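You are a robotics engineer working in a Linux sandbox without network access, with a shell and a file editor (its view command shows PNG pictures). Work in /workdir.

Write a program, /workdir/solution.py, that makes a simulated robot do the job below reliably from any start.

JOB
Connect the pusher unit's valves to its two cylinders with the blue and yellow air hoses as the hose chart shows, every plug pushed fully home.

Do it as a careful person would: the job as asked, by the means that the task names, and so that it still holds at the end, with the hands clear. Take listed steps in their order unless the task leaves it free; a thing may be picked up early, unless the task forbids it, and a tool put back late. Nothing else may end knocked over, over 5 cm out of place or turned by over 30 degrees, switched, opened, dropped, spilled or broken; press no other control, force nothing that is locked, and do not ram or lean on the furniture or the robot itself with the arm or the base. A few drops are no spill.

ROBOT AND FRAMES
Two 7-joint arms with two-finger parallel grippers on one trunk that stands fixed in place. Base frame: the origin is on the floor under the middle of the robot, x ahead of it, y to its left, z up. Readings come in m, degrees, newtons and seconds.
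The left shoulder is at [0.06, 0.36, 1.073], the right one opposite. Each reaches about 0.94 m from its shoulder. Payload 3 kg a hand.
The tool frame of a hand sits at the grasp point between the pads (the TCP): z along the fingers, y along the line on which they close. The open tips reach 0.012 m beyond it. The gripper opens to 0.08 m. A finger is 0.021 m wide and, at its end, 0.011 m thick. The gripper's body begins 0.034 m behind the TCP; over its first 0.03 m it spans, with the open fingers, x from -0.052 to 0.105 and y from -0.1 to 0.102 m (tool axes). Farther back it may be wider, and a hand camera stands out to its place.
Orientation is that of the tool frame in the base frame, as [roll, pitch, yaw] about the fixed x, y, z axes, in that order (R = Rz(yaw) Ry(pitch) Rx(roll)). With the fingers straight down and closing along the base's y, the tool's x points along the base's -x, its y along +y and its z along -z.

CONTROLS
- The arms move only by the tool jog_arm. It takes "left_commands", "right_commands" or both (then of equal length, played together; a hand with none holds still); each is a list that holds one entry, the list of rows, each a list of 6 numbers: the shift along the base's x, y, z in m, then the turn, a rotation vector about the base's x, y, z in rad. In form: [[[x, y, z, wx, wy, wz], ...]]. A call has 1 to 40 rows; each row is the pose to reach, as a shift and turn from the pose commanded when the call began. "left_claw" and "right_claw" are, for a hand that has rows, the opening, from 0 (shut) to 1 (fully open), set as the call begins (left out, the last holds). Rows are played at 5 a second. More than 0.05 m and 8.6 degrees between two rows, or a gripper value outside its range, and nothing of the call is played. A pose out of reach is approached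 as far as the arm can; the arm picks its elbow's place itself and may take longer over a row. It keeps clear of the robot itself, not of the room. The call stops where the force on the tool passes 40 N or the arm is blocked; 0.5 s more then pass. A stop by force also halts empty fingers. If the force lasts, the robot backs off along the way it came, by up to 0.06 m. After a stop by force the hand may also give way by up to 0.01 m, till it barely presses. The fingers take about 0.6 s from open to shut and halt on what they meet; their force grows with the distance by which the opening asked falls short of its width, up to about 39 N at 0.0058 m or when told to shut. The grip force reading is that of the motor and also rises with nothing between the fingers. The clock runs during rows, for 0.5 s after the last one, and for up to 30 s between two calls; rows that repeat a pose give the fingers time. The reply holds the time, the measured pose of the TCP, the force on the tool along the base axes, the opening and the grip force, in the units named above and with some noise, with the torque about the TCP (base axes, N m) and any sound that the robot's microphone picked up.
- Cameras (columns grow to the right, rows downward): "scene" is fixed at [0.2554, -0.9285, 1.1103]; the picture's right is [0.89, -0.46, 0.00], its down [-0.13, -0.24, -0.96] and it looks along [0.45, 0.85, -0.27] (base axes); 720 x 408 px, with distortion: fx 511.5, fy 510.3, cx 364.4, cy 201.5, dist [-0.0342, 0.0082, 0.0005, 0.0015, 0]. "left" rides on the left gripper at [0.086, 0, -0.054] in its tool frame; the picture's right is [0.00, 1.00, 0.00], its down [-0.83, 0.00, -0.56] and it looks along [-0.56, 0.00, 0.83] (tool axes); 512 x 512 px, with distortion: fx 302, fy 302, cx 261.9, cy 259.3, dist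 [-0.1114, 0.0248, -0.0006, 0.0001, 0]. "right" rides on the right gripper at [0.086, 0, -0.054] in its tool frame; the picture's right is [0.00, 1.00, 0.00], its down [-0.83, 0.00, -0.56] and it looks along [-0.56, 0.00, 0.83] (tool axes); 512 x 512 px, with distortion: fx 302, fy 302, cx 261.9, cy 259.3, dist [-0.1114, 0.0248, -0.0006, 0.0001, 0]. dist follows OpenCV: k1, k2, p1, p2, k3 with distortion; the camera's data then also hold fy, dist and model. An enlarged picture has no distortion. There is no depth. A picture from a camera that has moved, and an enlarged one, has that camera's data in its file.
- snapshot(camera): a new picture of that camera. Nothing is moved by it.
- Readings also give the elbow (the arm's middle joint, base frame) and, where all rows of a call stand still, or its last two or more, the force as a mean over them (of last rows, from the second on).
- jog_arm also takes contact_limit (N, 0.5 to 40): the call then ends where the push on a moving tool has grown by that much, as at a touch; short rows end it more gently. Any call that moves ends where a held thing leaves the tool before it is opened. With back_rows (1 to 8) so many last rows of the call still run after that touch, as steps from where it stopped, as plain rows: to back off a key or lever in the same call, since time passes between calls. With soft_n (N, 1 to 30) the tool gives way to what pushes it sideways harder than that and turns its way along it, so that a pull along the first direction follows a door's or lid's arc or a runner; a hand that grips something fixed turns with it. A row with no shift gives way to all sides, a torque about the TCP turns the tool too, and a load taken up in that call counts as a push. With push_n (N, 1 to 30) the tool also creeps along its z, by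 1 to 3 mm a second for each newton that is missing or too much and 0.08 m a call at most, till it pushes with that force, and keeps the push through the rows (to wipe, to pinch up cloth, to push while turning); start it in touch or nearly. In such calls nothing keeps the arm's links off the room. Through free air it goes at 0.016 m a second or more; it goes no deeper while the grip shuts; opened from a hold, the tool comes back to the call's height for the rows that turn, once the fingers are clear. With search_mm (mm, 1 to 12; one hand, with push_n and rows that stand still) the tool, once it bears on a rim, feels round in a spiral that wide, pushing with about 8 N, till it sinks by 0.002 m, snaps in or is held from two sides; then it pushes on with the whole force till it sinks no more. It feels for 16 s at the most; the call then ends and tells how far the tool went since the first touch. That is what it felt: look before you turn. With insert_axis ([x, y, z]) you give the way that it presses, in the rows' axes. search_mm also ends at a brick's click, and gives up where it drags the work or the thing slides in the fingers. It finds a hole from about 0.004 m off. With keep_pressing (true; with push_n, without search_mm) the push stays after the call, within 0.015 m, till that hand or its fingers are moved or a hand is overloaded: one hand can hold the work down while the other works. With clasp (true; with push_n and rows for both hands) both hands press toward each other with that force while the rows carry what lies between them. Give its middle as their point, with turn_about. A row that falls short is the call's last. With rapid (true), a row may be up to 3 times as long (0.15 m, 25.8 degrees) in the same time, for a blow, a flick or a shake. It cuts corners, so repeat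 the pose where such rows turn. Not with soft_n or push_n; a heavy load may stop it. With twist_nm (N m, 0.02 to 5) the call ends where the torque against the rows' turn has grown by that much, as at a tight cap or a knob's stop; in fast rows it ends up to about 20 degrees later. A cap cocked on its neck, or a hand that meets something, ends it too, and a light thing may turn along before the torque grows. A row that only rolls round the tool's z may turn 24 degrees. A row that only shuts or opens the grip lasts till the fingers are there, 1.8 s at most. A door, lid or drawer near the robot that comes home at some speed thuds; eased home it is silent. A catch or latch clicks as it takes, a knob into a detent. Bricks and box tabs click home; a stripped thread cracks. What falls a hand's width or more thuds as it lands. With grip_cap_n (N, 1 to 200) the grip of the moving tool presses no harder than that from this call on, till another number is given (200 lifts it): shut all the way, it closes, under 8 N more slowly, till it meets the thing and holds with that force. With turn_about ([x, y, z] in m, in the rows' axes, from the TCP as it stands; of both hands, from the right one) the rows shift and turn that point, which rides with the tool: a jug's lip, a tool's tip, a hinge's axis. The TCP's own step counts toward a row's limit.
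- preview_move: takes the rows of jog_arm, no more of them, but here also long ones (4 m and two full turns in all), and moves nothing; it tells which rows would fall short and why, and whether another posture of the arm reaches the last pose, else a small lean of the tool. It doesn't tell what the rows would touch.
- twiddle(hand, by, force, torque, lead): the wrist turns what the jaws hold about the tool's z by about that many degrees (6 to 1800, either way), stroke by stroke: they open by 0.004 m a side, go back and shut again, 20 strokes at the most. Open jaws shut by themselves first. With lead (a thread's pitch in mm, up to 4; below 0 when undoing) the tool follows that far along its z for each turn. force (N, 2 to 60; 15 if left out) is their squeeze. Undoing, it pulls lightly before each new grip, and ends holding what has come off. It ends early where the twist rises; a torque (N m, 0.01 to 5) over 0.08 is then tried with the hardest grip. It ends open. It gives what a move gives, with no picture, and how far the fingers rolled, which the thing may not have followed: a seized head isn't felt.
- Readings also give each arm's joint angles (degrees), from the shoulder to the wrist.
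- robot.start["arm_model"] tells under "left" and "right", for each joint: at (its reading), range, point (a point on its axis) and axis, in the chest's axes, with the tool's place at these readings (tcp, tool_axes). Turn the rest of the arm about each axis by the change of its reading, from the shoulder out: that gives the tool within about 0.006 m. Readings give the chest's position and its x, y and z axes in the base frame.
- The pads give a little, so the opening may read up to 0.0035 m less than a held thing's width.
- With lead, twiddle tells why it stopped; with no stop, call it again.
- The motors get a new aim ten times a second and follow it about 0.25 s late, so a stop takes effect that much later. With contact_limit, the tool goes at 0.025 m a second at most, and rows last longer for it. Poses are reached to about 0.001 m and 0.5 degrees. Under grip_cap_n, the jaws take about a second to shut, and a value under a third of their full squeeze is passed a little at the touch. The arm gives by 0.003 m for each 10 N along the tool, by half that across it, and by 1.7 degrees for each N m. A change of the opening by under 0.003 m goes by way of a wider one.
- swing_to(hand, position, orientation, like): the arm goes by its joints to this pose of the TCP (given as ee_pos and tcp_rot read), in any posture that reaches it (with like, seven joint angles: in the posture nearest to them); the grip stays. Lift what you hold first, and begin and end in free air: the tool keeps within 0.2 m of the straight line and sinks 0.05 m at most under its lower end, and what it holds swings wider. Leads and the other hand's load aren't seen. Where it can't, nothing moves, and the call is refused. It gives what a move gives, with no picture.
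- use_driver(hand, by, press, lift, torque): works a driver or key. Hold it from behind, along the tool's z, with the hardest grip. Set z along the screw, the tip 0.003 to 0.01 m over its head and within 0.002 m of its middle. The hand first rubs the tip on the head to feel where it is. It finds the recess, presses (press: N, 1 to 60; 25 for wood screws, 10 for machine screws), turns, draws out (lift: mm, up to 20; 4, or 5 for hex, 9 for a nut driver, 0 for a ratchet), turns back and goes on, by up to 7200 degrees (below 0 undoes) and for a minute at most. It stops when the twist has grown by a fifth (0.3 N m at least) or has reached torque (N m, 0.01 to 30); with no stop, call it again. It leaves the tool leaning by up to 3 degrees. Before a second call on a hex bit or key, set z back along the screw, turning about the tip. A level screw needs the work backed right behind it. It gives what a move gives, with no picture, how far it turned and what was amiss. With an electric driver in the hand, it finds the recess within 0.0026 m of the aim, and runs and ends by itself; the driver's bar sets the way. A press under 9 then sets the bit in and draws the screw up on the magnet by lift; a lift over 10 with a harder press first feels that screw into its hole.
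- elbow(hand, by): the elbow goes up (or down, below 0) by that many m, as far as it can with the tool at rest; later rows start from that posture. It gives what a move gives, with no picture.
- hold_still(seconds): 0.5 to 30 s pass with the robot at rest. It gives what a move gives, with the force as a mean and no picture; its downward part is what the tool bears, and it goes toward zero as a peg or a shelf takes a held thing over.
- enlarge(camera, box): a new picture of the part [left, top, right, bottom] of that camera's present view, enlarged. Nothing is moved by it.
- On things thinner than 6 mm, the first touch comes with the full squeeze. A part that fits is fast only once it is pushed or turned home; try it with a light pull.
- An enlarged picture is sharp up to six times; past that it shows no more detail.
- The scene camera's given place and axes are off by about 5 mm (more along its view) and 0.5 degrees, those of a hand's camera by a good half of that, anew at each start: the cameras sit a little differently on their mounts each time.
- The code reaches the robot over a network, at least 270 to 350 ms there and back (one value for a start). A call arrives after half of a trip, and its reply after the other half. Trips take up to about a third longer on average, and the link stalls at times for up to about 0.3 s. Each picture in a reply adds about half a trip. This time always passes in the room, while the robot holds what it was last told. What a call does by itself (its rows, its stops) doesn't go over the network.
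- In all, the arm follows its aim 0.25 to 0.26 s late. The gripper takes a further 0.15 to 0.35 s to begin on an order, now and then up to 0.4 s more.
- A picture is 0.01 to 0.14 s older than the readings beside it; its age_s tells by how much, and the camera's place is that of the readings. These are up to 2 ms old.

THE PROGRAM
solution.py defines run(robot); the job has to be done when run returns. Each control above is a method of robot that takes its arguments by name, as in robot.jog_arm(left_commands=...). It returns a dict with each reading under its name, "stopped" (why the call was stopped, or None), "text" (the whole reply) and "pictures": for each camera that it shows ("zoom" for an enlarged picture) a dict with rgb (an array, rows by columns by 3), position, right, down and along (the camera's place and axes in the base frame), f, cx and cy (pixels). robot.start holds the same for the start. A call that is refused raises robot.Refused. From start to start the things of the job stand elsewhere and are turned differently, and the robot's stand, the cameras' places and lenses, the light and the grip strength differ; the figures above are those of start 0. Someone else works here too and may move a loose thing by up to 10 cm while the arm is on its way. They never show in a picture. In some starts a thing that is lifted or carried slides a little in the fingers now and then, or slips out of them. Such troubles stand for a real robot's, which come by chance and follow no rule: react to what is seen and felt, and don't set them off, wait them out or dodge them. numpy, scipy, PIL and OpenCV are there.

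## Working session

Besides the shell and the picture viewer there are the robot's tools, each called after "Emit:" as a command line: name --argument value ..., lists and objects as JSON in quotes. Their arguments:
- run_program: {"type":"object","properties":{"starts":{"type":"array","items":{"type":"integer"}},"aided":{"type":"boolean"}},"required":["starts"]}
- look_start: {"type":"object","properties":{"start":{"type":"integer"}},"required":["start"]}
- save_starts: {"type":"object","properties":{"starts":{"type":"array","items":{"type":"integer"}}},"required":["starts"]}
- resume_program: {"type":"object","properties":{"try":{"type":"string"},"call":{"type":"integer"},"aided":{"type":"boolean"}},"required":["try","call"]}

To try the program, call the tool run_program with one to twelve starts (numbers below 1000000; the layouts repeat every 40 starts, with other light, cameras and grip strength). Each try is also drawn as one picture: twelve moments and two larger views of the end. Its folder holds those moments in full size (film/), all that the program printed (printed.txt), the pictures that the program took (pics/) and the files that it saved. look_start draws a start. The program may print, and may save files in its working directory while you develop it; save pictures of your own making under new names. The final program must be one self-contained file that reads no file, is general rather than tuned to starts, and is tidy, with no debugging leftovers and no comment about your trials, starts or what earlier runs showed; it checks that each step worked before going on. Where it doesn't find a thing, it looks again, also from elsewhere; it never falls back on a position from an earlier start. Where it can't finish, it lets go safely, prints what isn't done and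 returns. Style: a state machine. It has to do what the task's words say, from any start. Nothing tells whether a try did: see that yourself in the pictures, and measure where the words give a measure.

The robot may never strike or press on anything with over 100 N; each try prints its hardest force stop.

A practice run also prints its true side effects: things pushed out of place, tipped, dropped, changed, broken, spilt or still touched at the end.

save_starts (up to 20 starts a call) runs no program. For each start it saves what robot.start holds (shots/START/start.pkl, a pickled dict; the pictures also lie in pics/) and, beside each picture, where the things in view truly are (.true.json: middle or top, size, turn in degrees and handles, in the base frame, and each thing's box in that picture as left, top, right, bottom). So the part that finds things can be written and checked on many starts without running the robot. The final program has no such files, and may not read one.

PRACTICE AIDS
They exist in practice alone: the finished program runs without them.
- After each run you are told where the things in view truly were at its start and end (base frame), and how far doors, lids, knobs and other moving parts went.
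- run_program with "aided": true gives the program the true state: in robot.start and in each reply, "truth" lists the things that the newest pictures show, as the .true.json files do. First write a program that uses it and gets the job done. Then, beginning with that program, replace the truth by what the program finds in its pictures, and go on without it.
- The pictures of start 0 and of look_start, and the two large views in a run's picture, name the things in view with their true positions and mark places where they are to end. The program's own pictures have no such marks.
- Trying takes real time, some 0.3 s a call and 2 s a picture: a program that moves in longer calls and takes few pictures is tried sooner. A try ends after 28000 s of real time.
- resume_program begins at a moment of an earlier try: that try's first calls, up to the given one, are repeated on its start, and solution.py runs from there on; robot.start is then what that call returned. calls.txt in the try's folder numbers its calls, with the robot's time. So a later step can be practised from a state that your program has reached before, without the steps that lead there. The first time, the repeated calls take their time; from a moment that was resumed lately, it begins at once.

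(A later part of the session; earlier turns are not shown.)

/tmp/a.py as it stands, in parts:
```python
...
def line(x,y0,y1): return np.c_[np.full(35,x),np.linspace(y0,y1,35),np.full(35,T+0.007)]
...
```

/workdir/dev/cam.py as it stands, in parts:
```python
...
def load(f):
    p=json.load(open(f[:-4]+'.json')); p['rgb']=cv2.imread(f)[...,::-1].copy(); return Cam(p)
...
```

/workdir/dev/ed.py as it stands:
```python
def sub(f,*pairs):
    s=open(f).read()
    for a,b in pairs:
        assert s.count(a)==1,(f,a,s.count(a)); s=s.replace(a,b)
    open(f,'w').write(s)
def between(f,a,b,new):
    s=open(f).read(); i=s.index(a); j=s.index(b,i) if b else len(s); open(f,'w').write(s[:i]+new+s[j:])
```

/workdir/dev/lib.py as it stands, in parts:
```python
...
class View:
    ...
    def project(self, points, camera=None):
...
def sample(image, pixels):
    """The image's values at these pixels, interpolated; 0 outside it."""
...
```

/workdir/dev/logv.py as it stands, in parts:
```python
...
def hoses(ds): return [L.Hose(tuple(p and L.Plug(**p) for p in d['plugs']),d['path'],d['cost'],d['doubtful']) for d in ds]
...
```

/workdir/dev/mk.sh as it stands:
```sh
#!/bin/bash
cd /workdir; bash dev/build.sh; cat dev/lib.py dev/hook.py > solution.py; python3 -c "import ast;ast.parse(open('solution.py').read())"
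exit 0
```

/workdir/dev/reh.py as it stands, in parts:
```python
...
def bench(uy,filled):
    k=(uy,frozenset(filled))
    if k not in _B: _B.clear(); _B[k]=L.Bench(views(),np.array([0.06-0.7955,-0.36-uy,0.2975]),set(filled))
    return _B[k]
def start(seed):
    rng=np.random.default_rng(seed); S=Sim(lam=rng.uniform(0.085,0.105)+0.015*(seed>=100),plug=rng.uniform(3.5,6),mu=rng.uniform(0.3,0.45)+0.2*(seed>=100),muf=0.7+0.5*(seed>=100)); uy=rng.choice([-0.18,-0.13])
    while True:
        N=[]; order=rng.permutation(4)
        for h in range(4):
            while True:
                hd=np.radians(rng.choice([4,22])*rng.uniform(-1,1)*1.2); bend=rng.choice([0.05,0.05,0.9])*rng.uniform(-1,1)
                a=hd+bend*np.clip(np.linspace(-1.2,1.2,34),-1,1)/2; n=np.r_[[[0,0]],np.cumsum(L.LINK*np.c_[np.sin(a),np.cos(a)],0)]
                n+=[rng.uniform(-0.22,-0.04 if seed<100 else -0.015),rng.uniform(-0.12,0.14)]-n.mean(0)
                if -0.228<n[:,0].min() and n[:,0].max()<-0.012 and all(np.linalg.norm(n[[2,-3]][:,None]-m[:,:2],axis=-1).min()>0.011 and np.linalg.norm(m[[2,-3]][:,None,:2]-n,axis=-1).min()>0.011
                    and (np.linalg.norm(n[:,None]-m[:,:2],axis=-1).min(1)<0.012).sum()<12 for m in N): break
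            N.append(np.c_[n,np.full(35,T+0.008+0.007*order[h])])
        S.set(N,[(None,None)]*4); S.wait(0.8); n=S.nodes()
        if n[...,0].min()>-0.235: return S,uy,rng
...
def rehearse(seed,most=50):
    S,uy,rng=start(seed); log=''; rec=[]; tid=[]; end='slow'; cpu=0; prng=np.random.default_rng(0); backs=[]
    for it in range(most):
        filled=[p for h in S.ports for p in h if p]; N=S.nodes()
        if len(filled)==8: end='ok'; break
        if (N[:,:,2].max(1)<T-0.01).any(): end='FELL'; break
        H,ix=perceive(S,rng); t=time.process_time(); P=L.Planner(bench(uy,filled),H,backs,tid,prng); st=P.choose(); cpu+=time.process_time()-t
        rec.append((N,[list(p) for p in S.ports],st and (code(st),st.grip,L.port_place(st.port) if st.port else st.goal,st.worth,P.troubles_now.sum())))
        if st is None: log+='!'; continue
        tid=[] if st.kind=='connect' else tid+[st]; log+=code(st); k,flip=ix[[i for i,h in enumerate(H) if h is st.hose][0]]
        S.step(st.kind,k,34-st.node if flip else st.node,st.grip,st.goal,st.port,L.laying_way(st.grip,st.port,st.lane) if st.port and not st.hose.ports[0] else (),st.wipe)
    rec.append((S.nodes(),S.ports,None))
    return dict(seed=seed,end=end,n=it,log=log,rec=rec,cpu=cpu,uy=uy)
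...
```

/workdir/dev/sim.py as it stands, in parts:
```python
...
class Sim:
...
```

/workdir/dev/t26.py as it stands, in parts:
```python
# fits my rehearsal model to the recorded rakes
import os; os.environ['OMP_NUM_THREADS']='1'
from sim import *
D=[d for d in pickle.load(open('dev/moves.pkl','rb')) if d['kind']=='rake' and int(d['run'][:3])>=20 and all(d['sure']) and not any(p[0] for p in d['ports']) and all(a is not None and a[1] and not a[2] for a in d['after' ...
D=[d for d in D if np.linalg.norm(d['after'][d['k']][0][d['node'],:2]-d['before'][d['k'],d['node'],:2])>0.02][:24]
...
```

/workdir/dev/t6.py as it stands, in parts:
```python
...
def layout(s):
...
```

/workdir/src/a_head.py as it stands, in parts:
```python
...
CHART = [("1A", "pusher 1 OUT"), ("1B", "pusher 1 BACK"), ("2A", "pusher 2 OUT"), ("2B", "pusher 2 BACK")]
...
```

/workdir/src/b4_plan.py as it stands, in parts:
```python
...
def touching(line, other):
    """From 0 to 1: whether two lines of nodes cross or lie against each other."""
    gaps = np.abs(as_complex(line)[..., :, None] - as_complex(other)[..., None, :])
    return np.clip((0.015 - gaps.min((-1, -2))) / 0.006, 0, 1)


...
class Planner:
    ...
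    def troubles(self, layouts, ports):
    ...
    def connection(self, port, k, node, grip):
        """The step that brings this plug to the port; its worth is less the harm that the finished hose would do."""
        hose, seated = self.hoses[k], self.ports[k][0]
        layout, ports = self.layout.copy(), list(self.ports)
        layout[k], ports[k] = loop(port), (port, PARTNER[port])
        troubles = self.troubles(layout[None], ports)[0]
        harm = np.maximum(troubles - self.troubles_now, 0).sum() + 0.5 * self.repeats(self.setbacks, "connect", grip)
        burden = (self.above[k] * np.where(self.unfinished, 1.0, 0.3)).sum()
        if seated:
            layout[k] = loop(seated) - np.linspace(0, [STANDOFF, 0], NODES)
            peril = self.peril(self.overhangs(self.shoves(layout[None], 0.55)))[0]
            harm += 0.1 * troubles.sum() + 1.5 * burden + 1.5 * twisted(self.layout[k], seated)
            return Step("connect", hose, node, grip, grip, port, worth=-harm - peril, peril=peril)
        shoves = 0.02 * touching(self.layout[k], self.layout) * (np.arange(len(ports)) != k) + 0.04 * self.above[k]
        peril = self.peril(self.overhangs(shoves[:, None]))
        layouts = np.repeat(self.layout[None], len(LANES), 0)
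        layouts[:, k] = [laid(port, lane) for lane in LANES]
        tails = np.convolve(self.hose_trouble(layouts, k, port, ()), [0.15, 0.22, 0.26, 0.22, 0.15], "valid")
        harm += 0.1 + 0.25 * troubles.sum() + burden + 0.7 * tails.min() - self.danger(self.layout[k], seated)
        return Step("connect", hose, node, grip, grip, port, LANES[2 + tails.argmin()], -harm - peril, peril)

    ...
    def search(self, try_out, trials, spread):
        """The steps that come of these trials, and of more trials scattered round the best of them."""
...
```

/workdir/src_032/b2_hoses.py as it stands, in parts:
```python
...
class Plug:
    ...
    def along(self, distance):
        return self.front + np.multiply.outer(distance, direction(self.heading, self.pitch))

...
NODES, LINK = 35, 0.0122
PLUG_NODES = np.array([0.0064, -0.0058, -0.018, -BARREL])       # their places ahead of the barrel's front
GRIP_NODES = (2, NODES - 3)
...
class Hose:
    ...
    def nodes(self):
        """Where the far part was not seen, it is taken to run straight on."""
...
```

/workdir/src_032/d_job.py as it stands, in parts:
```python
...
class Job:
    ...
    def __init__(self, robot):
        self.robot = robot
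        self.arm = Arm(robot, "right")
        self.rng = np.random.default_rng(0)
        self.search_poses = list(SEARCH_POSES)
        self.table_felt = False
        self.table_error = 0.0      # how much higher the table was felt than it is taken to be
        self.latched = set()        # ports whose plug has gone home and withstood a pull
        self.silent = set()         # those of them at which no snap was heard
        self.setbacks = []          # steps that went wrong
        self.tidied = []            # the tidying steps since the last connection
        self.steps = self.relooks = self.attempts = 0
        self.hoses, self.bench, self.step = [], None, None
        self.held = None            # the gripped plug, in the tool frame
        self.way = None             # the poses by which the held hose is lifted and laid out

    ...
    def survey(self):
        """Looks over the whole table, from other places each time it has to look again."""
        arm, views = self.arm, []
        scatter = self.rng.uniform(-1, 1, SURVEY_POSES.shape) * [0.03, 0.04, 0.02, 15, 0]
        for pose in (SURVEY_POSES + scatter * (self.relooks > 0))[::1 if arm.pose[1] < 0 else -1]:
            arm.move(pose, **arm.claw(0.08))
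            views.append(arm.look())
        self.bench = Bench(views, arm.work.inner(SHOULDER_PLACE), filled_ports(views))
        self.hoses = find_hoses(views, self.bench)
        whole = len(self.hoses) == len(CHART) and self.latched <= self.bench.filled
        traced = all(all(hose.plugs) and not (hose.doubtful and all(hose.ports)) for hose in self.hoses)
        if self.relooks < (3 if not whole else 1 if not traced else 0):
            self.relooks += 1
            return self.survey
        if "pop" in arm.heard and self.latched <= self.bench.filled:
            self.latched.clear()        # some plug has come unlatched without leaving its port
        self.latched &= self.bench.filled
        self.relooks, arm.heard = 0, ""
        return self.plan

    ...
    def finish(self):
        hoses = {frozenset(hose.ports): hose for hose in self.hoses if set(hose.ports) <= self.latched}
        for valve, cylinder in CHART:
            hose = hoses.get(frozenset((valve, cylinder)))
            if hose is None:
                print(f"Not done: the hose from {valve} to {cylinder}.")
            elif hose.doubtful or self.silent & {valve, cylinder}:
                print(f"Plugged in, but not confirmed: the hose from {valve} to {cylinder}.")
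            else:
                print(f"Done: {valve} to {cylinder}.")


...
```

```bash
cd /workdir; python3 - <<'EOF'
import sys; sys.path.insert(0,'dev')
from ed import *
sub('dev/reh.py',("S=Sim(lam=rng.uniform(0.085,0.105)+0.015*(seed>=100),plug=rng.uniform(3.5,6),mu=rng.uniform(0.3,0.45)+0.2*(seed>=100),","S=Sim(lam=rng.uniform(0.085,0.105)+0.015*(seed>=100)+0.004*(seed>=200),plug=rng.uniform(3.5,6),mu=rng.uniform(0.3,0.45)+0.2*(seed>=100)-0.15*(seed>=200),"),
("cpu+=time.process_time()-t","cpu+=time.process_time()-t; st and PER.append(st.peril)"),("_V=[]","_V=[]; PER=[]"))
EOF
bash dev/mk.sh; LONG=0 nohup python3 dev/reh.py v4 200 270 > /tmp/reh_v4.txt 2>&1 &
sleep 5; cd /workdir; cat src/b_view.py; awk 'length>120{print FILENAME":"FNR": "$0}' src/*.py
```

```text
# ---------------------------------------------------------------- pictures

class View:
    """A picture of the hand camera, with the camera's frame and the tool's."""

    def __init__(self, picture, camera, tool):
        self.rgb = np.asarray(picture["rgb"])
        self.camera, self.tool = camera, tool
        self.K = np.array([[picture["f"], 0, picture["cx"]],
                           [0, picture.get("fy", picture["f"]), picture["cy"]], [0, 0, 1.0]])
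        self.dist = np.array(picture.get("dist", np.zeros(5)), float)
        self.masks = None
        self.clear = np.ones(self.rgb.shape[:2], np.float32)

    def project(self, points, camera=None):
        c = (camera or self.camera).inner(points)
        depth = np.maximum(c[..., 2], 1e-3)
        x, y = c[..., 0] / depth, c[..., 1] / depth
        r2 = np.minimum(x * x + y * y, 3.0)
        k1, k2, p1, p2, k3 = self.dist
        g = 1 + r2 * (k1 + r2 * (k2 + r2 * k3))
        u = x * g + 2 * p1 * x * y + p2 * (r2 + 2 * x * x)
        v = y * g + p1 * (r2 + 2 * y * y) + 2 * p2 * x * y
        return np.stack([self.K[0, 0] * u + self.K[0, 2], self.K[1, 1] * v + self.K[1, 2]], -1)

    def rays(self, pixels):
        flat = cv2.undistortPointsIter(np.asarray(pixels, float).reshape(-1, 1, 2), self.K, self.dist,
                                       None, None, (cv2.TERM_CRITERIA_COUNT, 20, 0)).reshape(-1, 2)
        return np.c_[flat, np.ones(len(flat))] @ self.camera.R.T

    def pixel_size(self, point):
        return self.camera.inner(point)[..., 2] / self.K[0, 0]

    def hide_hand(self, opening):
        """Marks the pixels that the hand's own fingers and body cover."""
        half = opening / 2
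        parts = [box_corners((-0.03, 0.022), (y, y + 0.04), (-0.045, -0.032)) for y in np.arange(-0.1, 0.1, 0.04)]
        for side in (-1, 1):
            pad = box_corners((-0.012, 0.012), (side * (half - 0.002), side * (half + 0.014)), (-0.008, 0.014))
            root = box_corners((-0.012, 0.012), (side * (half + 0.002), side * (half + 0.028)), (-0.036, -0.02))
            parts.append(np.r_[pad, root])
        for part in parts:
            outline = cv2.convexHull(np.round(self.project(self.tool.outer(part))).astype(np.int32))
            cv2.fillConvexPoly(self.clear, outline, 0.0)

    def classify(self, gains):
        """How blue and how yellow each pixel is, from 0 to 1, once the colour cast is taken out."""
        rgb = cv2.GaussianBlur(self.rgb.astype(np.float32), (0, 0), 0.6) * gains.astype(np.float32)
        r, g, b = rgb[..., 0], rgb[..., 1], rgb[..., 2]
        light = rgb.max(-1) + 12.0
        blue = (b - 0.7 * g - 0.3 * r) / light
        yellow = np.minimum(r - b, 3 * (r - 0.85 * g)) / light
        self.masks = [np.clip((blue - 0.06) / 0.26, 0, 1), np.clip((yellow - 0.08) / 0.32, 0, 1)]

    def greenness(self):
        """How green each pixel is, whatever the light's colour; 0 on the hoses and the hand."""
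        r, g, b = np.moveaxis(cv2.blur(self.rgb.astype(np.float32), (3, 3)) + 3.0, -1, 0)
        return np.log(g * g / (r * b)) * (np.maximum(*self.masks) < 0.3) * self.clear


def sample(image, pixels):
    """The image's values at these pixels, interpolated; 0 outside it."""
    pixels = np.asarray(pixels, np.float32)
    flat = pixels.reshape(-1, 2)
    padded = np.zeros(((len(flat) // 512 + 1) * 512, 2), np.float32)
    padded[:len(flat)] = flat
    values = cv2.remap(image, padded.reshape(-1, 512, 2), None, cv2.INTER_LINEAR)
    return values.reshape((-1,) + image.shape[2:])[:len(flat)].reshape(pixels.shape[:-1] + image.shape[2:])


def colour_gains(view):
    """Channel gains that bring the green table, the commonest greenish thing in view, to its own colour."""
    rgb = cv2.blur(view.rgb.astype(np.float32), (5, 5))[view.clear > 0] + 1.0
    green = np.log(rgb[:, 1] ** 2 / (rgb[:, 0] * rgb[:, 2]))
    table = (green > 0.2) & (np.abs(np.log(rgb[:, 0] / rgb[:, 2])) < 0.5)
    if table.mean() < 0.05:
        return np.ones(3)
    colour = np.median(rgb[table] / rgb[table, 1:2], axis=0)
    cast = np.sqrt(colour[2] / colour[0] / 1.05)
    return np.array([cast, 1.0, 1.0 / cast])


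# ---------------------------------------------------------------- finding the unit

def round_spots(view):
    """Middles, diameters and colours of the small round blue and yellow spots."""
    spots = []
    for colour in (BLUE, YELLOW):
        mask = ((view.masks[colour] > 0.5) & (view.clear > 0)).astype(np.uint8)
        for contour in cv2.findContours(mask, cv2.RETR_EXTERNAL, cv2.CHAIN_APPROX_NONE)[0]:
            hull = cv2.convexHull(contour)
            m = cv2.moments(hull)
            _, radius = cv2.minEnclosingCircle(hull)
            if m["m00"] > 12 and m["m00"] > 0.4 * np.pi * radius ** 2:
                spots.append((m["m10"] / m["m00"], m["m01"] / m["m00"], 2 * radius + 1, colour))
    return np.array(spots).reshape(-1, 4)


def find_port_row(view):
    """The unit's frame from one picture: the level row of rings with the right colours, gaps and sizes."""
    spots = round_spots(view)
    if len(spots) < 5:
        return None
    rays = view.rays(spots[:, :2])
    drop = rays[:, :2] / np.maximum(-rays[:, 2:], 1e-3)
    places = np.array([port_place(name) for name in PORTS])
    colours = np.array([colour for _, colour in PORTS.values()])
    best, best_score = None, 4.0
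    for i, j in combinations(np.argsort(-drop[:, 1]), 2):
        across = drop[i] - drop[j]
        yaw = np.degrees(np.arctan2(-across[0], across[1]))
        for a, b in combinations(range(len(places)), 2):
            height = (places[a, 1] - places[b, 1]) / max(np.linalg.norm(across), 1e-6)
            if spots[i, 3] != colours[a] or spots[j, 3] != colours[b] or b - a < 3 or not 0.1 < height < 0.7:
                continue
            axes = turn("z", yaw)
            unit = Frame(view.camera.p + np.r_[drop[i], -1.0] * height - axes @ places[a], axes)
            points = unit.outer(places)
            size = 2 * RING_R / view.pixel_size(points)
            miss = np.linalg.norm(view.project(points)[:, None] - spots[:, :2], axis=2) / size[:, None]
            alike = (spots[:, 3] == colours[:, None]) & (np.abs(spots[:, 2] / size[:, None] - 1) < 0.35)
            score = np.where(alike, np.clip(1 - (miss / 0.35) ** 2, 0, 1), 0).max(1).sum()
            if score > best_score:
                best, best_score = unit, score
    return best


def ring_middle(view, unit, name):
    """The pixel at the middle of a port's ring, from the ring's outer edge; None unless it is all in sight."""
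    angles = np.linspace(0, 2 * np.pi, 48, endpoint=False)
    spokes = np.c_[0 * angles, np.cos(angles), np.sin(angles)]
    radii = np.linspace(0.7, 1.35, 40)
    middle = port_place(name)
    spots = round_spots(view)
    spots = spots[spots[:, 3] == PORTS[name][1]]
    expected = view.project(unit.outer(middle))
    if not len(spots):
        return None
    found = spots[np.argmin(np.linalg.norm(spots[:, :2] - expected, axis=1)), :2]
    if np.linalg.norm(found - expected) * view.pixel_size(unit.outer(middle)) > 0.012:
        return None
    lines = view.project(unit.outer(middle + RING_R * radii[None, :, None] * spokes[:, None])) - expected
    rim = view.project(unit.outer(middle + RING_R * spokes)) - expected
    for _ in range(3):
        if sample(view.clear, found + lines).min() < 0.5:
            return None
        inside = sample(view.masks[PORTS[name][1]], found + lines)
        reach = radii[0] + inside.mean(1) * (radii[-1] - radii[0])
        found = found + 2 * ((reach - reach.mean())[:, None] * rim).mean(0)
    return found if np.abs(reach - 1).max() < 0.3 and reach.std() < 0.08 else None


def calibrate(sightings, unit):
    """Fits the unit's frame and the camera's mounting error to sightings (view, port, pixel) of the rings."""
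    def frames(q):
        return (Frame(unit.p + q[:3], unit.R @ turn("z", np.degrees(q[3]))),
                Frame(q[4:7], Rotation.from_rotvec(q[7:10]).as_matrix()))

    def misses(q):
        fitted, error = frames(q)
        pixels = [(view.project(fitted.outer(port_place(name)), view.camera @ error) - pixel) * 302 / view.K[0, 0]
                  for view, name, pixel in sightings]
        return np.r_[np.ravel(pixels), q[4:7] / 0.03, q[7:10] / 0.1]

    fit = least_squares(misses, np.zeros(10), loss="soft_l1", f_scale=0.3, x_scale=0.01)
    return frames(fit.x) + (np.median(np.abs(fit.fun[:-6])),)

src/b2_hoses.py:237:         return np.concatenate([first.along(PLUG_NODES[:3]), tube] + ([second.along(PLUG_NODES[2::-1])] if second else []))
src/b2_hoses.py:295:     lines = [np.stack([np.interp(np.arange(0, NODES - 1, 0.125), np.arange(NODES), axis) for axis in each.nodes().T], -1)
src/b2_hoses.py:302:             covered = [np.mean([(sample(view.masks[1 - each.colour] - view.masks[each.colour], view.project(piece))).max()
src/b4_plan.py:237:             inside = (np.abs(nodes[:, GRIP_NODES, 1].T) < 0.2) & (nodes[:, GRIP_NODES, 0].T > -0.16) & (len(to_come) > 0)
src/b4_plan.py:415:         return self.search(try_out, np.c_[self.rng.integers(len(hold_nodes), size=len(moves)), moves], (0, 0.012, 0.025))
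```

```bash
cd /workdir; python3 - <<'EOF'
import sys; sys.path.insert(0,'dev')
from ed import *
sub('src/b2_hoses.py',
("""        return np.concatenate([first.along(PLUG_NODES[:3]), tube] + ([second.along(PLUG_NODES[2::-1])] if second else []))
""","""        far_plug = [second.along(PLUG_NODES[2::-1])] if second else []
        return np.concatenate([first.along(PLUG_NODES[:3]), tube] + far_plug)
"""),
("""    lines = [np.stack([np.interp(np.arange(0, NODES - 1, 0.125), np.arange(NODES), axis) for axis in each.nodes().T], -1)
             for each in (hose, other)]
""","""    stations = np.arange(0, NODES - 1, 0.125)
    lines = [np.stack([np.interp(stations, np.arange(NODES), axis) for axis in each.nodes().T], -1)
             for each in (hose, other)]
"""),
("""            covered = [np.mean([(sample(view.masks[1 - each.colour] - view.masks[each.colour], view.project(piece))).max()
                                for view in views]) for each, piece in zip((hose, other), pieces)]
""","""            covered = [np.mean([sample(view.masks[1 - colour] - view.masks[colour], view.project(piece)).max()
                                for view in views]) for colour, piece in zip((hose.colour, other.colour), pieces)]
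"""))
sub('src/b4_plan.py',
("""            inside = (np.abs(nodes[:, GRIP_NODES, 1].T) < 0.2) & (nodes[:, GRIP_NODES, 0].T > -0.16) & (len(to_come) > 0)
""","""            x, y = nodes[:, GRIP_NODES].T
            inside = (np.abs(y) < 0.2) & (x > -0.16) & (len(to_come) > 0)
"""),
("""        return self.search(try_out, np.c_[self.rng.integers(len(hold_nodes), size=len(moves)), moves], (0, 0.012, 0.025))
""","""        holds = self.rng.integers(len(hold_nodes), size=len(moves))
        return self.search(try_out, np.c_[holds, moves], (0, 0.012, 0.025))
"""))
EOF
awk 'length>120{print FILENAME":"FNR": "$0}' src/*.py; python3 dev/logv.py runs/032_start58 0 20
```

```text
(no output)
```

View /workdir/dev/m.png

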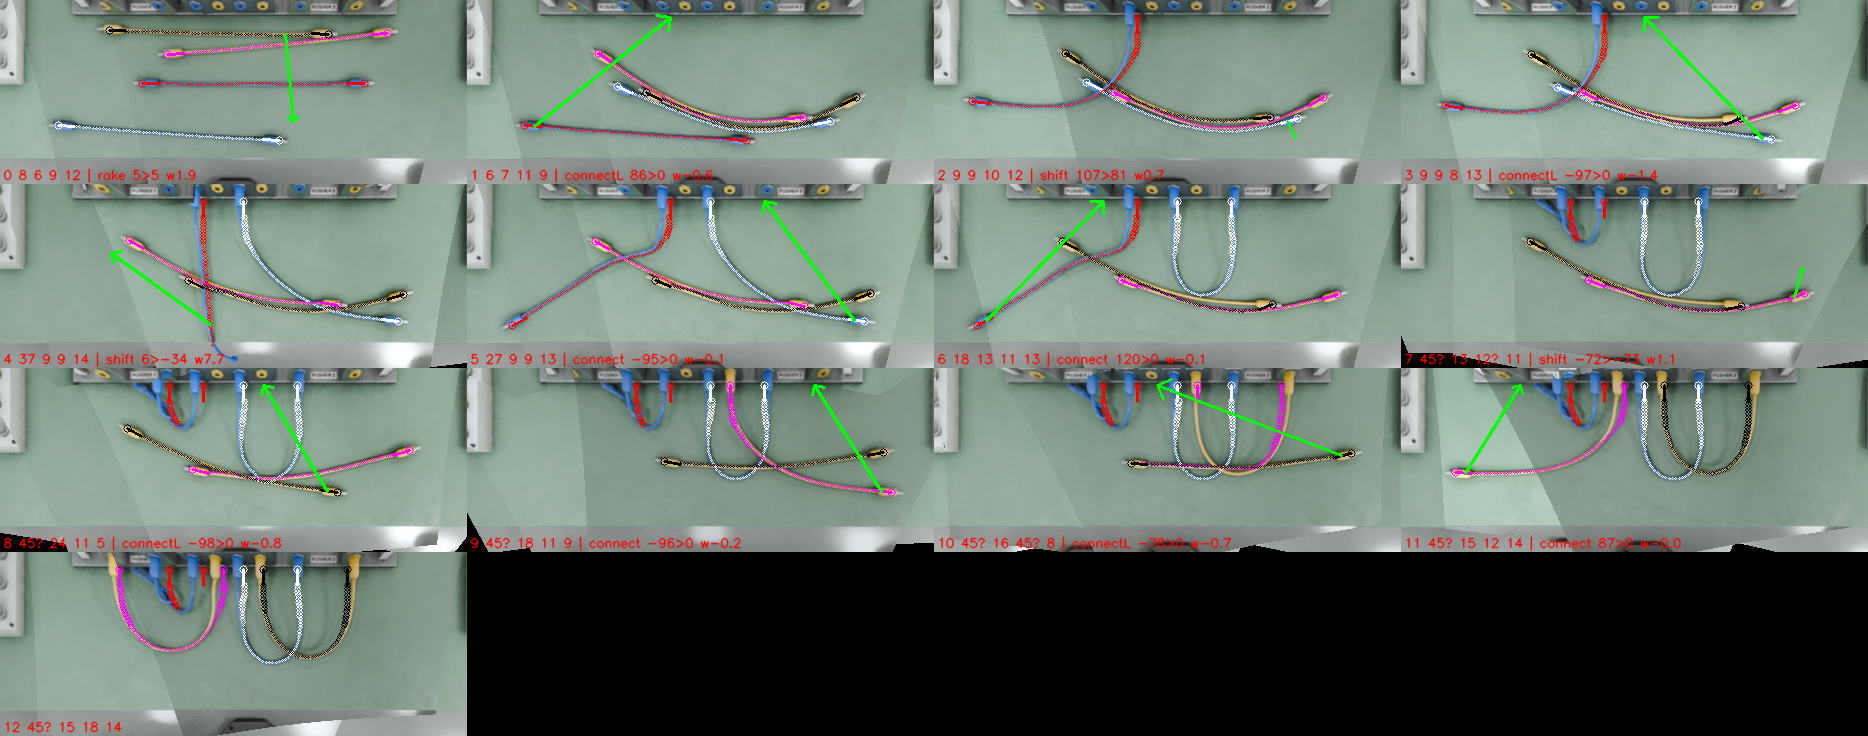

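```bash
cd /workdir; ls runs/032_start58/film | tail -5; f=$(ls runs/032_start58/pics/*right.png | sort -t/ -k4 -n | tail -2 | head -1); python3 - <<'EOF'
import glob,cv2,os,numpy as np
fs=sorted(glob.glob('/workdir/runs/032_start58/pics/*right.png'),key=lambda f:int(os.path.basename(f).split('_')[0]))[-4:]
cv2.imwrite('/workdir/dev/m.png',np.hstack([cv2.imread(f) for f in fs]))
EOF
cat /tmp/reh_v4.txt
```

```text
07_432s.png
08_556s.png
09_807s.png
10_1011s.png
11_1249s.png
```

View /workdir/dev/m.png

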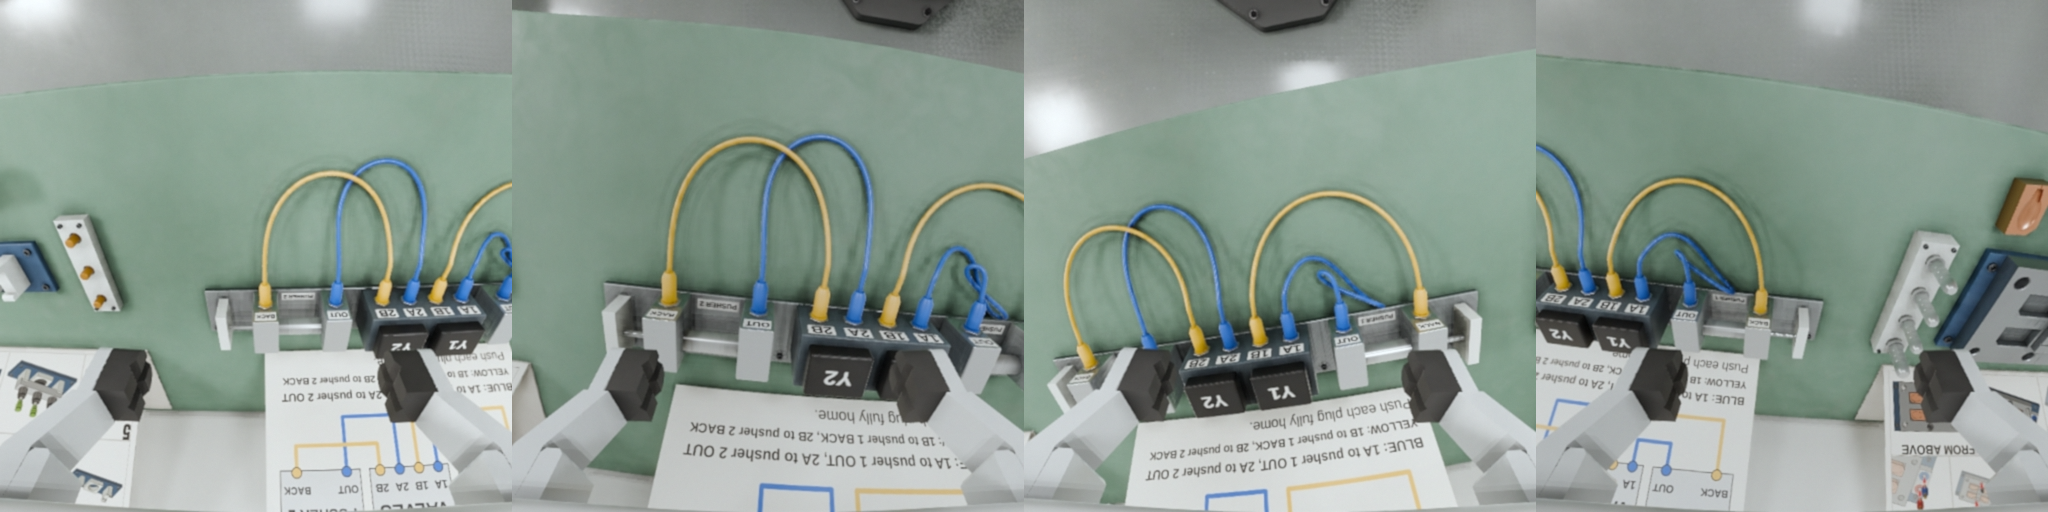

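```bash
cd /workdir; cat > dev/t27.py <<'EOF'
import os; os.environ['OMP_NUM_THREADS']='1'
import sys,pickle; sys.path.insert(0,'/workdir/dev')
import lib as L, numpy as np
D=pickle.load(open('dev/moves.pkl','rb')); r=lambda v:(1000*np.array(v)).round().astype(int).tolist()
n=0
for d in D:
    if int(d['run'][:3])<20 or d['kind']=='reseat': continue
    for j in range(4):
        if j==d['k'] or not d['ports'][j][0] or all(d['ports'][j]): continue
        n+=1; a=d['after'][j]; line=d['before'][j]; own=d['before'][d['k']]; g=np.linalg.norm(line[:,None,:2]-own[:,:2],axis=-1); b,c=np.unravel_index(g.argmin(),g.shape)
        m=None if a is None else r((a[0]-line)[33,:2])
        if g.min()<0.012 or m is None or max(map(abs,m))>25: print(d['run'][1:].replace('_start',':'),d['n'],d['kind'],'gap',r(g.min()),'tail node',b,'own',c,'held',d['node'],'dz',r(line[b,2]-own[c,2]),'moved',m)
print(n)
EOF
python3 dev/t27.py; cat /tmp/reh_v4.txt
```

```text
20:33 5 shift gap 5 tail node 11 own 21 held 2 dz 0 moved [0, 0]
21:30 4 rake gap 2 tail node 7 own 19 held 6 dz 17 moved [-127, 7]
21:35 2 rake gap 5 tail node 8 own 20 held 12 dz 17 moved [-48, -13]
21:35 3 rake gap 3 tail node 13 own 18 held 24 dz 9 moved [-7, -11]
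21:35 4 shift gap 2 tail node 17 own 13 held 32 dz 0 moved [-3, -8]
21:37 9 rake gap 3 tail node 9 own 8 held 5 dz 9 moved [-4, -11]
21:37 10 rake gap 2 tail node 12 own 7 held 5 dz 2 moved [-6, -12]
25:18 5 rake gap 3 tail node 18 own 16 held 24 dz 3 moved [1, 0]
25:18 6 connect gap 5 tail node 18 own 16 held 32 dz 0 moved [-10, -14]
25:18 7 connectL gap 5 tail node 14 own 23 held 2 dz 0 moved [-60, -26]
25:23 8 shift gap 5 tail node 20 own 7 held 2 dz 3 moved [-3, 0]
30:40 3 shift gap 4 tail node 10 own 15 held 2 dz 9 moved [0, 0]
30:42 2 shift gap 3 tail node 21 own 5 held 32 dz 0 moved [75, -12]
30:42 3 rake gap 4 tail node 15 own 16 held 28 dz 0 moved [-11, 2]
30:42 4 rake gap 4 tail node 10 own 11 held 4 dz 12 moved [4, 56]
30:42 5 rake gap 6 tail node 4 own 25 held 22 dz 29 moved [-65, 418]
30:42 6 shift gap 2 tail node 27 own 29 held 2 dz 0 moved [57, -457]
30:42 7 connectL gap 31 tail node 15 own 1 held 2 dz 4 moved [-9, 31]
30:42 9 connect gap 3 tail node 24 own 17 held 32 dz -3 moved [-238, 161]
30:42 14 connect gap 1 tail node 23 own 18 held 32 dz -3 moved [0, 0]
30:42 16 connect gap 3 tail node 25 own 23 held 32 dz 3 moved [0, 0]
30:43 3 rake gap 6 tail node 5 own 8 held 30 dz 27 moved [0, 0]
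30:43 4 shift gap 2 tail node 13 own 17 held 32 dz -1 moved [0, 1]
30:45 18 rake gap 3 tail node 19 own 9 held 9 dz 3 moved [-36, -32]
30:45 23 connectL gap 5 tail node 6 own 28 held 2 dz 25 moved [0, 1]
30:45 26 shift gap 4 tail node 9 own 18 held 2 dz 3 moved [-39, -6]
30:45 27 rake gap 1 tail node 19 own 6 held 7 dz -4 moved [-19, -26]
30:45 32 shift gap 5 tail node 9 own 20 held 2 dz -2 moved [34, 19]
30:45 33 rake gap 3 tail node 19 own 9 held 7 dz 3 moved [-37, -35]
30:47 4 shift gap 4 tail node 13 own 4 held 32 dz 1 moved [-21, -78]
30:51 8 shift gap 6 tail node 16 own 17 held 32 dz 0 moved [-4, -3]
30:52 3 connect gap 4 tail node 9 own 7 held 32 dz -10 moved [0, 0]
30:52 4 shift gap 6 tail node 22 own 28 held 32 dz 4 moved [-1, -1]
30:52 5 rake gap 6 tail node 7 own 3 held 20 dz 17 moved [0, 0]
32:55 3 shift gap 3 tail node 15 own 30 held 2 dz 0 moved [-2, 2]
32:55 4 rake gap 3 tail node 7 own 13 held 27 dz 18 moved [-2, 1]
32:55 6 connectL gap 6 tail node 15 own 5 held 32 dz 0 moved [-191, 246]
32:58 2 shift gap 4 tail node 14 own 3 held 32 dz -4 moved [-8, -11]
32:58 3 connectL gap 5 tail node 14 own 31 held 2 dz -1 moved [-228, -313]
32:85 6 connect gap 5 tail node 14 own 12 held 32 dz -7 moved [-3, -2]
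32:85 7 connectL gap 0 tail node 11 own 19 held 2 dz 0 moved [-2, 6]
70
```

```bash
cd /workdir; python3 - <<'EOF'
import sys; sys.path.insert(0,'dev')
from ed import *
sub('src/b4_plan.py',
("""        harm += 0.1 + 0.25 * troubles.sum() + burden + 0.7""","""        burden += 2.5 * (self.anchored & self.unfinished) @ touching(self.layout[k], self.layout[:, 12:])
        harm += 0.1 + 0.25 * troubles.sum() + burden + 0.7"""))
EOF
sleep 240; cat /tmp/reh_v4.txt; top -bn1 | head -12
```

```text
200 ok 11 rrL2L2L2rL2
201 ok 12 rpL2L2pLT2L2
202 ok 9 L2L2L2wL2
203 ok 10 L2rL2pL2L2
204 ok 14 rppL2wrrL2L2L2
205 ok 13 rpL2rL2Lpr2L2
206 ok 11 L2rL2wLr2L2
207 ok 11 rrL2Lr2L2L2
top - 23:33:30 up  6:57,  0 users,  load average: 2.09, 1.77, 1.04
Tasks: 76 total, 3 running, 73 sleep, 0 d-sleep, 0 stopped, 0 zombie
%Cpu(s): 97.8 us,  2.2 sy,  0.0 ni,  0.0 id,  0.0 wa,  0.0 hi,  0.0 si,  0.0 st 
MiB Mem :   3987.3 total,   3226.5 free,    638.7 used,    350.3 buff/cache     
MiB Swap:      0.0 total,      0.0 free,      0.0 used.   3348.6 avail Mem 

  PID USER      PR  NI    VIRT    RES    SHR S  %CPU  %MEM     TIME+ COMMAND
 4852 agent     20   0  532276 177380  28052 R  96.4   4.3   4:55.46 python3.13
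 4851 agent     20   0  525940 199848  28032 R  91.6   4.9   4:54.12 python3.13
  765 root      20   0   20480  14744   5504 S   4.8   0.4   7:05.27 python3.13
 4944 agent     20   0    8484   5564   3308 R   4.8   0.1   0:00.01 top
    1 root      10 -10   67636  13308   9876 S   0.0   0.3   2:29.02 process_a+
```

```bash
cd /workdir; grep -h -o "stopped in row [0-9]* (right hand): .\{0,60\}" runs/0{20,21,25,30,32}_*/log.txt | sed 's/row [0-9]*//' | sort | uniq -c; grep -h -o "  [a-z, ]*$" runs/0{20,21,25,30,32}_*/log.txt | sort | uniq -c | sort -rn | head; grep -l thud runs/0{15,16,20,21,25,30,32}_*/log.txt | tr '\n' ' '; grep -h -o "\[[a-z_]*>[a-z_]*\]" runs/0{20,21,25,30,32}_*/printed.txt | sort | uniq -c
```

```text
     26 stopped in  (right hand): it sank and bears again, or is held from two sides; the comm
    681 stopped in  (right hand): the force on the tool changed by as much as was asked; the c
   9732   
      2   thud, thud
      2   thud
runs/016_start29/log.txt runs/020_start31/log.txt runs/030_start45/log.txt runs/032_start54/log.txt       1 [approach>set_]
      3 [descend>set_]
      2 [grip>set_]
      5 [inspect>take]
```

```bash
cd /workdir; grep -B8 thud runs/020_start31/log.txt | cut -c1-200 | head -14; for s in 55 57; do echo == $s; grep -B4 -A16 '^take_back' runs/032_start$s/log.txt | cut -c1-190; done
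```

```text
   view 57 call 241
   held: d [-0.1, -0.0, 1.3] tip [-0.2, -0.0, 2.9] dp 6.9 q 0.67
take_back (call 241)
   play 242 9 -> [-0.155, -0.017, 0.035] [-48.0, 20.0] at [-0.1542, -0.016, 0.0357] [-47.7, 19.4] w 0.0127 F [0.1, 0.5, -0.4] {'contact_limit': 10} t 738.2  
set_down (call 242)
   play 243 16 -> [-0.1542, -0.016, -0.0182] [-47.7, 19.4] at [-0.1545, -0.0146, -0.016] [-47.6, 19.5] w 0.0127 F [-1.1, -0.4, 2.6] {'contact_limit': 4} t 742.1 stopped in row 15 (right hand): the for
release (call 243)
   play 244 4 -> [-0.1545, -0.0146, -0.016] [-47.6, 19.5] at [-0.1545, -0.0147, -0.0171] [-47.6, 19.5] w 0.0219 F [0.2, 0.4, 0.2] {'right_claw': 0.27499999999999997} t 744.1  
   play 245 10 -> [-0.1545, -0.0147, 0.11] [-47.6, 19.5] at [-0.1545, -0.0144, 0.1108] [-47.5, 19.5] w 0.0219 F [-0.1, -0.1, -0.4] {} t 747.0  thud, thud
== 55
inspect (call 180)
   play 181 5 -> [-0.046, 0.018, 0.0196] [0.0, 19.9] at [-0.0462, 0.0176, 0.0196] [0.5, 20.0] w 0.013 F [-1.6, -0.1, -0.4] {'contact_limit': 8} t 614.5  
   view 44 call 182
   held: d [-0.3, 0.7, 1.0] tip [-0.7, 0.7, 4.1] dp 13.5 q 0.72
take_back (call 182)
lift (call 182)
   play 183 26 -> [-0.12, 0.0176, 0.36] [0.5, 20.0] at [-0.1198, 0.0175, 0.3587] [0.5, 20.0] w 0.013 F [-0.2, -0.4, -0.4] {'contact_limit': 8} t 631.0  
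lay_out (call 183)
   play 184 24 -> [-0.145, 0.228, 0.32] [-84.0, -20.0] at [-0.1446, 0.2284, 0.3207] [-83.7, -20.0] w 0.013 F [-0.8, -0.2, 0.3] {} t 636.7  
   play 185 34 -> [-0.1448, 0.2282, 0.3005] [-83.8, -20.0] at [-0.1451, 0.2282, 0.3012] [-84.2, -20.0] w 0.013 F [-0.1, 0.3, -0.7] {} t 644.3  
   play 186 34 -> [-0.145, 0.228, 0.2803] [-84.0, -20.0] at [-0.1444, 0.2276, 0.2797] [-83.7, -20.0] w 0.013 F [0.3, 0.6, -0.1] {} t 651.9  
   play 187 9 -> [-0.145, 0.228, 0.275] [-84.0, -20.0] at [-0.145, 0.2285, 0.2748] [-84.2, -19.9] w 0.013 F [-0.2, 0.4, -0.5] {} t 654.6  
   play 188 33 -> [-0.145, -0.027, 0.04] [-48.0, 20.0] at [-0.1467, -0.0272, 0.0402] [-48.3, 19.9] w 0.013 F [0.3, 0.0, -0.6] {} t 662.0  
set_down (call 188)
   play 189 17 -> [-0.1467, -0.0272, -0.0187] [-48.3, 19.9] at [-0.146, -0.0273, -0.0176] [-47.9, 19.7] w 0.013 F [-1.2, -0.7, 1.1] {'contact_limit': 4} t 666.2  
release (call 189)
   play 190 4 -> [-0.146, -0.0273, -0.0176] [-47.9, 19.7] at [-0.1456, -0.0263, -0.0175] [-47.9, 19.7] w 0.0218 F [0.1, -0.2, -0.2] {'right_claw': 0.27499999999999997} t 668.0  
   play 191 10 -> [-0.1456, -0.0263, 0.11] [-47.9, 19.7] at [-0.1452, -0.0266, 0.1087] [-47.9, 19.7] w 0.0219 F [0.5, 0.4, -0.3] {} t 670.9  
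survey (call 191)
   play 192 8 -> [-0.17, -0.22, 0.235] [0.0, 0.0] at [-0.171, -0.2201, 0.2359] [-0.2, 0.1] w 0.0797 F [1.4, -0.4, -0.2] {'right_claw': 1.0} t 673.4  
   view 45 call 193
== 57
inspect (call 140)
   play 141 4 -> [-0.046, -0.054, 0.0206] [0.0, 20.1] at [-0.0468, -0.0542, 0.0205] [-0.2, 20.2] w 0.0128 F [-0.4, 0.0, 0.0] {'contact_limit': 8} t 487.4  
   view 34 call 142
   held: d [-0.3, 0.1, 1.9] tip [-0.7, 0.1, 4.9] dp 13.5 q 0.67
take_back (call 142)
lift (call 142)
   play 143 25 -> [-0.12, -0.0542, 0.36] [-0.2, 20.0] at [-0.1197, -0.054, 0.3597] [-0.1, 20.0] w 0.0128 F [-0.2, 0.0, 0.2] {'contact_limit': 8} t 503.9  
lay_out (call 143)
   play 144 24 -> [-0.125, -0.264, 0.32] [84.0, -20.0] at [-0.1249, -0.2647, 0.3206] [83.7, -19.9] w 0.0128 F [-0.9, -0.9, -0.9] {} t 509.6  
   play 145 34 -> [-0.125, -0.2644, 0.3005] [83.8, -19.9] at [-0.125, -0.2643, 0.3008] [84.2, -19.9] w 0.0128 F [0.3, 0.4, 0.3] {} t 517.2  
   play 146 34 -> [-0.125, -0.2641, 0.2803] [84.0, -20.0] at [-0.1247, -0.2636, 0.2805] [83.7, -20.2] w 0.0128 F [0.7, -0.1, 1.0] {} t 524.9  
   play 147 9 -> [-0.125, -0.264, 0.275] [84.0, -20.0] at [-0.1251, -0.264, 0.2741] [84.2, -19.9] w 0.0128 F [-0.5, -0.3, -0.1] {} t 527.5  
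   play 148 33 -> [-0.125, -0.009, 0.04] [48.0, 20.0] at [-0.1254, -0.0091, 0.0404] [48.0, 19.8] w 0.0128 F [-0.3, 1.3, 0.1] {} t 535.0  
set_down (call 148)
   play 149 17 -> [-0.1254, -0.0091, -0.0184] [48.0, 19.8] at [-0.1246, -0.009, -0.0155] [48.0, 19.8] w 0.0128 F [-0.4, 0.5, 2.1] {'contact_limit': 4} t 539.2 stopped in row 17 (right hand):
release (call 149)
   play 150 4 -> [-0.1246, -0.009, -0.0155] [48.0, 19.8] at [-0.1246, -0.0091, -0.0154] [48.0, 19.8] w 0.0225 F [0.0, 0.7, 0.1] {'right_claw': 0.27499999999999997} t 540.8  
   play 151 10 -> [-0.1246, -0.0091, 0.11] [48.0, 19.8] at [-0.1241, -0.009, 0.1096] [48.1, 19.7] w 0.0225 F [-0.3, 0.9, 0.4] {} t 543.7  
survey (call 151)
   play 152 8 -> [-0.17, -0.22, 0.235] [0.0, 0.0] at [-0.1704, -0.2204, 0.2352] [-0.0, 0.4] w 0.0795 F [0.2, -0.2, -0.4] {'right_claw': 1.0} t 546.1  
   view 35 call 153
```

```bash
cd /workdir; python3 dev/logv.py runs/032_start48 7 20; cp dev/m.png dev/m0.png; python3 - <<'EOF'
import glob,cv2,os,numpy as np
fs=sorted(glob.glob('/workdir/runs/032_start48/pics/*right.png'),key=lambda f:int(os.path.basename(f).split('_')[0]))[-4:]
a=np.hstack([cv2.imread(f)[:400] for f in fs]); b=cv2.imread('/workdir/dev/m0.png'); b=cv2.resize(b,(a.shape[1],b.shape[0]*a.shape[1]//b.shape[1]))
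cv2.imwrite('/workdir/dev/m.png',np.vstack([b,a]))
EOF
```

```text
(no output)
```

View /workdir/dev/m.png

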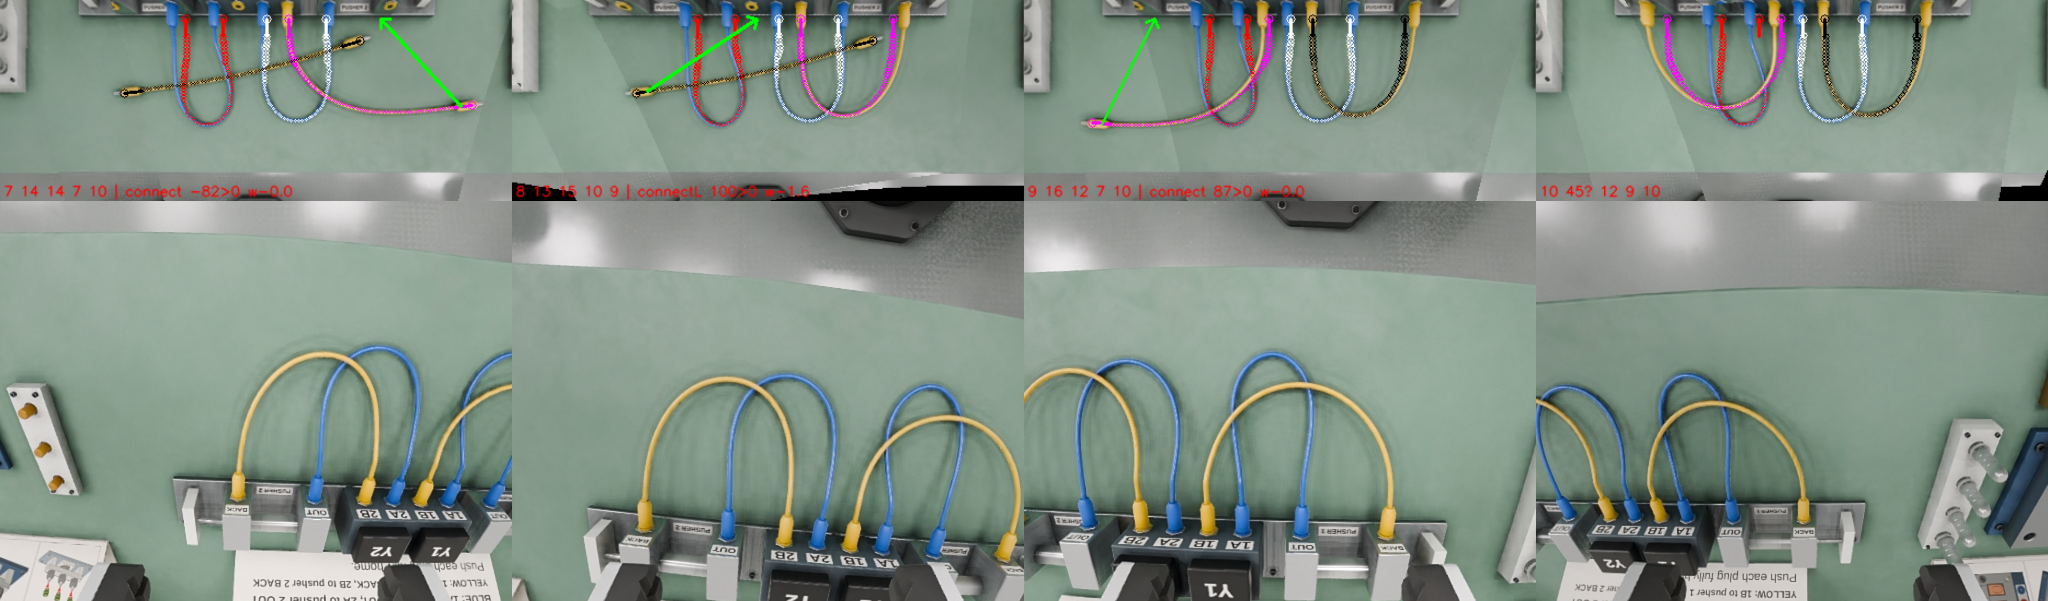

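```bash
cd /workdir; python3 - <<'EOF'
import sys; sys.path.insert(0,'dev')
from ed import *
sub('src/d_job.py',
("""        self.setbacks = []          # steps that went wrong
""","""        self.joined = set()         # ports whose hose has been followed all the way to the partner port
        self.setbacks = []          # steps that went wrong
"""),
("""        whole = len(self.hoses) == len(CHART) and self.latched <= self.bench.filled
        traced = all(all(hose.plugs) and not (hose.doubtful and all(hose.ports)) for hose in self.hoses)
""","""        finished = [hose for hose in self.hoses if all(hose.ports)]
        self.joined = {port for hose in finished for port in hose.ports if port in self.joined or not hose.doubtful}
        whole = len(self.hoses) == len(CHART) and self.latched <= self.bench.filled
        traced = all(all(hose.plugs) for hose in self.hoses) and len(self.joined) == 2 * len(finished)
"""),
("""        hoses = {frozenset(hose.ports): hose for hose in self.hoses if set(hose.ports) <= self.latched}
        for valve, cylinder in CHART:
            hose = hoses.get(frozenset((valve, cylinder)))
            if hose is None:
                print(f"Not done: the hose from {valve} to {cylinder}.")
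            elif hose.doubtful or self.silent & {valve, cylinder}:
""","""        for valve, cylinder in CHART:
            if not {valve, cylinder} <= self.latched:
                print(f"Not done: the hose from {valve} to {cylinder}.")
            elif not {valve, cylinder} <= self.joined - self.silent:
"""))
EOF
sleep 500; cat /tmp/reh_v4.txt | tail -n +9
```

```text
208 ok 13 pLrpr2L2pL2L2
209 ok 11 rL2L2L2wpL2
210 ok 12 rL2L2prpL2L2
211 ok 9 L2wL2L2L2
212 ok 14 rwwLr2L2rL2rL2
213 ok 12 prL2pL2Lr2L2
214 ok 10 rLL2r2L2L2
215 ok 12 prL2L2pLr2L2
216 ok 13 rrL2wL2wL2Lr2
217 ok 10 rL2L2L2rL2
218 ok 10 rL2L2L2Lr2
219 ok 10 L2L2wLw2L2
220 ok 13 rrpL2pLL2T2L2
221 ok 9 LL2r2L2L2
222 ok 12 rLL2w2prL2L2
```

```bash
sleep 575; cat /tmp/reh_v4.txt | tail -n +24
```

```text
223 ok 12 rrL2L2Lr2pL2
224 ok 11 prL2L2pL2L2
225 ok 8 L2L2L2L2
226 ok 11 rpL2pL2L2L2
227 ok 11 LrL2T2pL2L2
228 ok 10 LpT2L2L2L2
229 ok 9 rL2L2L2L2
230 ok 8 L2L2L2L2
231 ok 9 rL2L2L2L2
232 ok 10 rL2L2L2pL2
233 ok 10 rrL2L2L2L2
234 ok 15 ppwwL2ppL2L2pL2
235 ok 10 rL2L2rL2L2
236 ok 12 rpL2L2pL2pL2
237 ok 9 L2L2pL2L2
238 ok 12 wL2rL2pL2Lr2
239 ok 10 rL2LT2L2L2
240 ok 11 rL2L2L2pLr2
```

```bash
sleep 575; cat /tmp/reh_v4.txt | tail -n +40
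```

```text
239 ok 10 rL2LT2L2L2
240 ok 11 rL2L2L2pLr2
241 ok 14 rrprpL2L2rL2L2
242 ok 12 wpwL2pL2L2L2
243 ok 13 rprL2L2pLr2L2
244 ok 12 rppL2L2pL2L2
245 ok 9 L2L2rL2L2
246 ok 10 pL2L2rL2L2
247 ok 13 rprL2rL2pL2L2
248 ok 10 L2rL2pL2L2
249 ok 9 Lr2L2L2L2
250 ok 12 prrL2rL2L2L2
251 ok 14 L2L2wwwrpLr2L2
252 ok 11 pL2rL2rL2L2
253 ok 11 rrL2L2rL2L2
254 ok 12 wrL2L2ppL2L2
255 ok 9 pL2L2L2L2
256 ok 10 L2pL2rL2L2
257 ok 9 L2L2rL2L2
```

```bash
sleep 575; cat /tmp/reh_v4.txt | tail -n +24 | awk '$2!="ok" || $3>13'; wc -l /tmp/reh_v4.txt
```

```text
234 ok 15 ppwwL2ppL2L2pL2
241 ok 14 rrprpL2L2rL2L2
251 ok 14 L2L2wwwrpLr2L2
264 ok 14 wrrpL2Lrr2L2L2
v4 ok 70 of 70 fell 0 steps 50/90/max [11. 13. 15.] mean 11.0 plan cpu/step 1.6 t 2534
71 /tmp/reh_v4.txt
```

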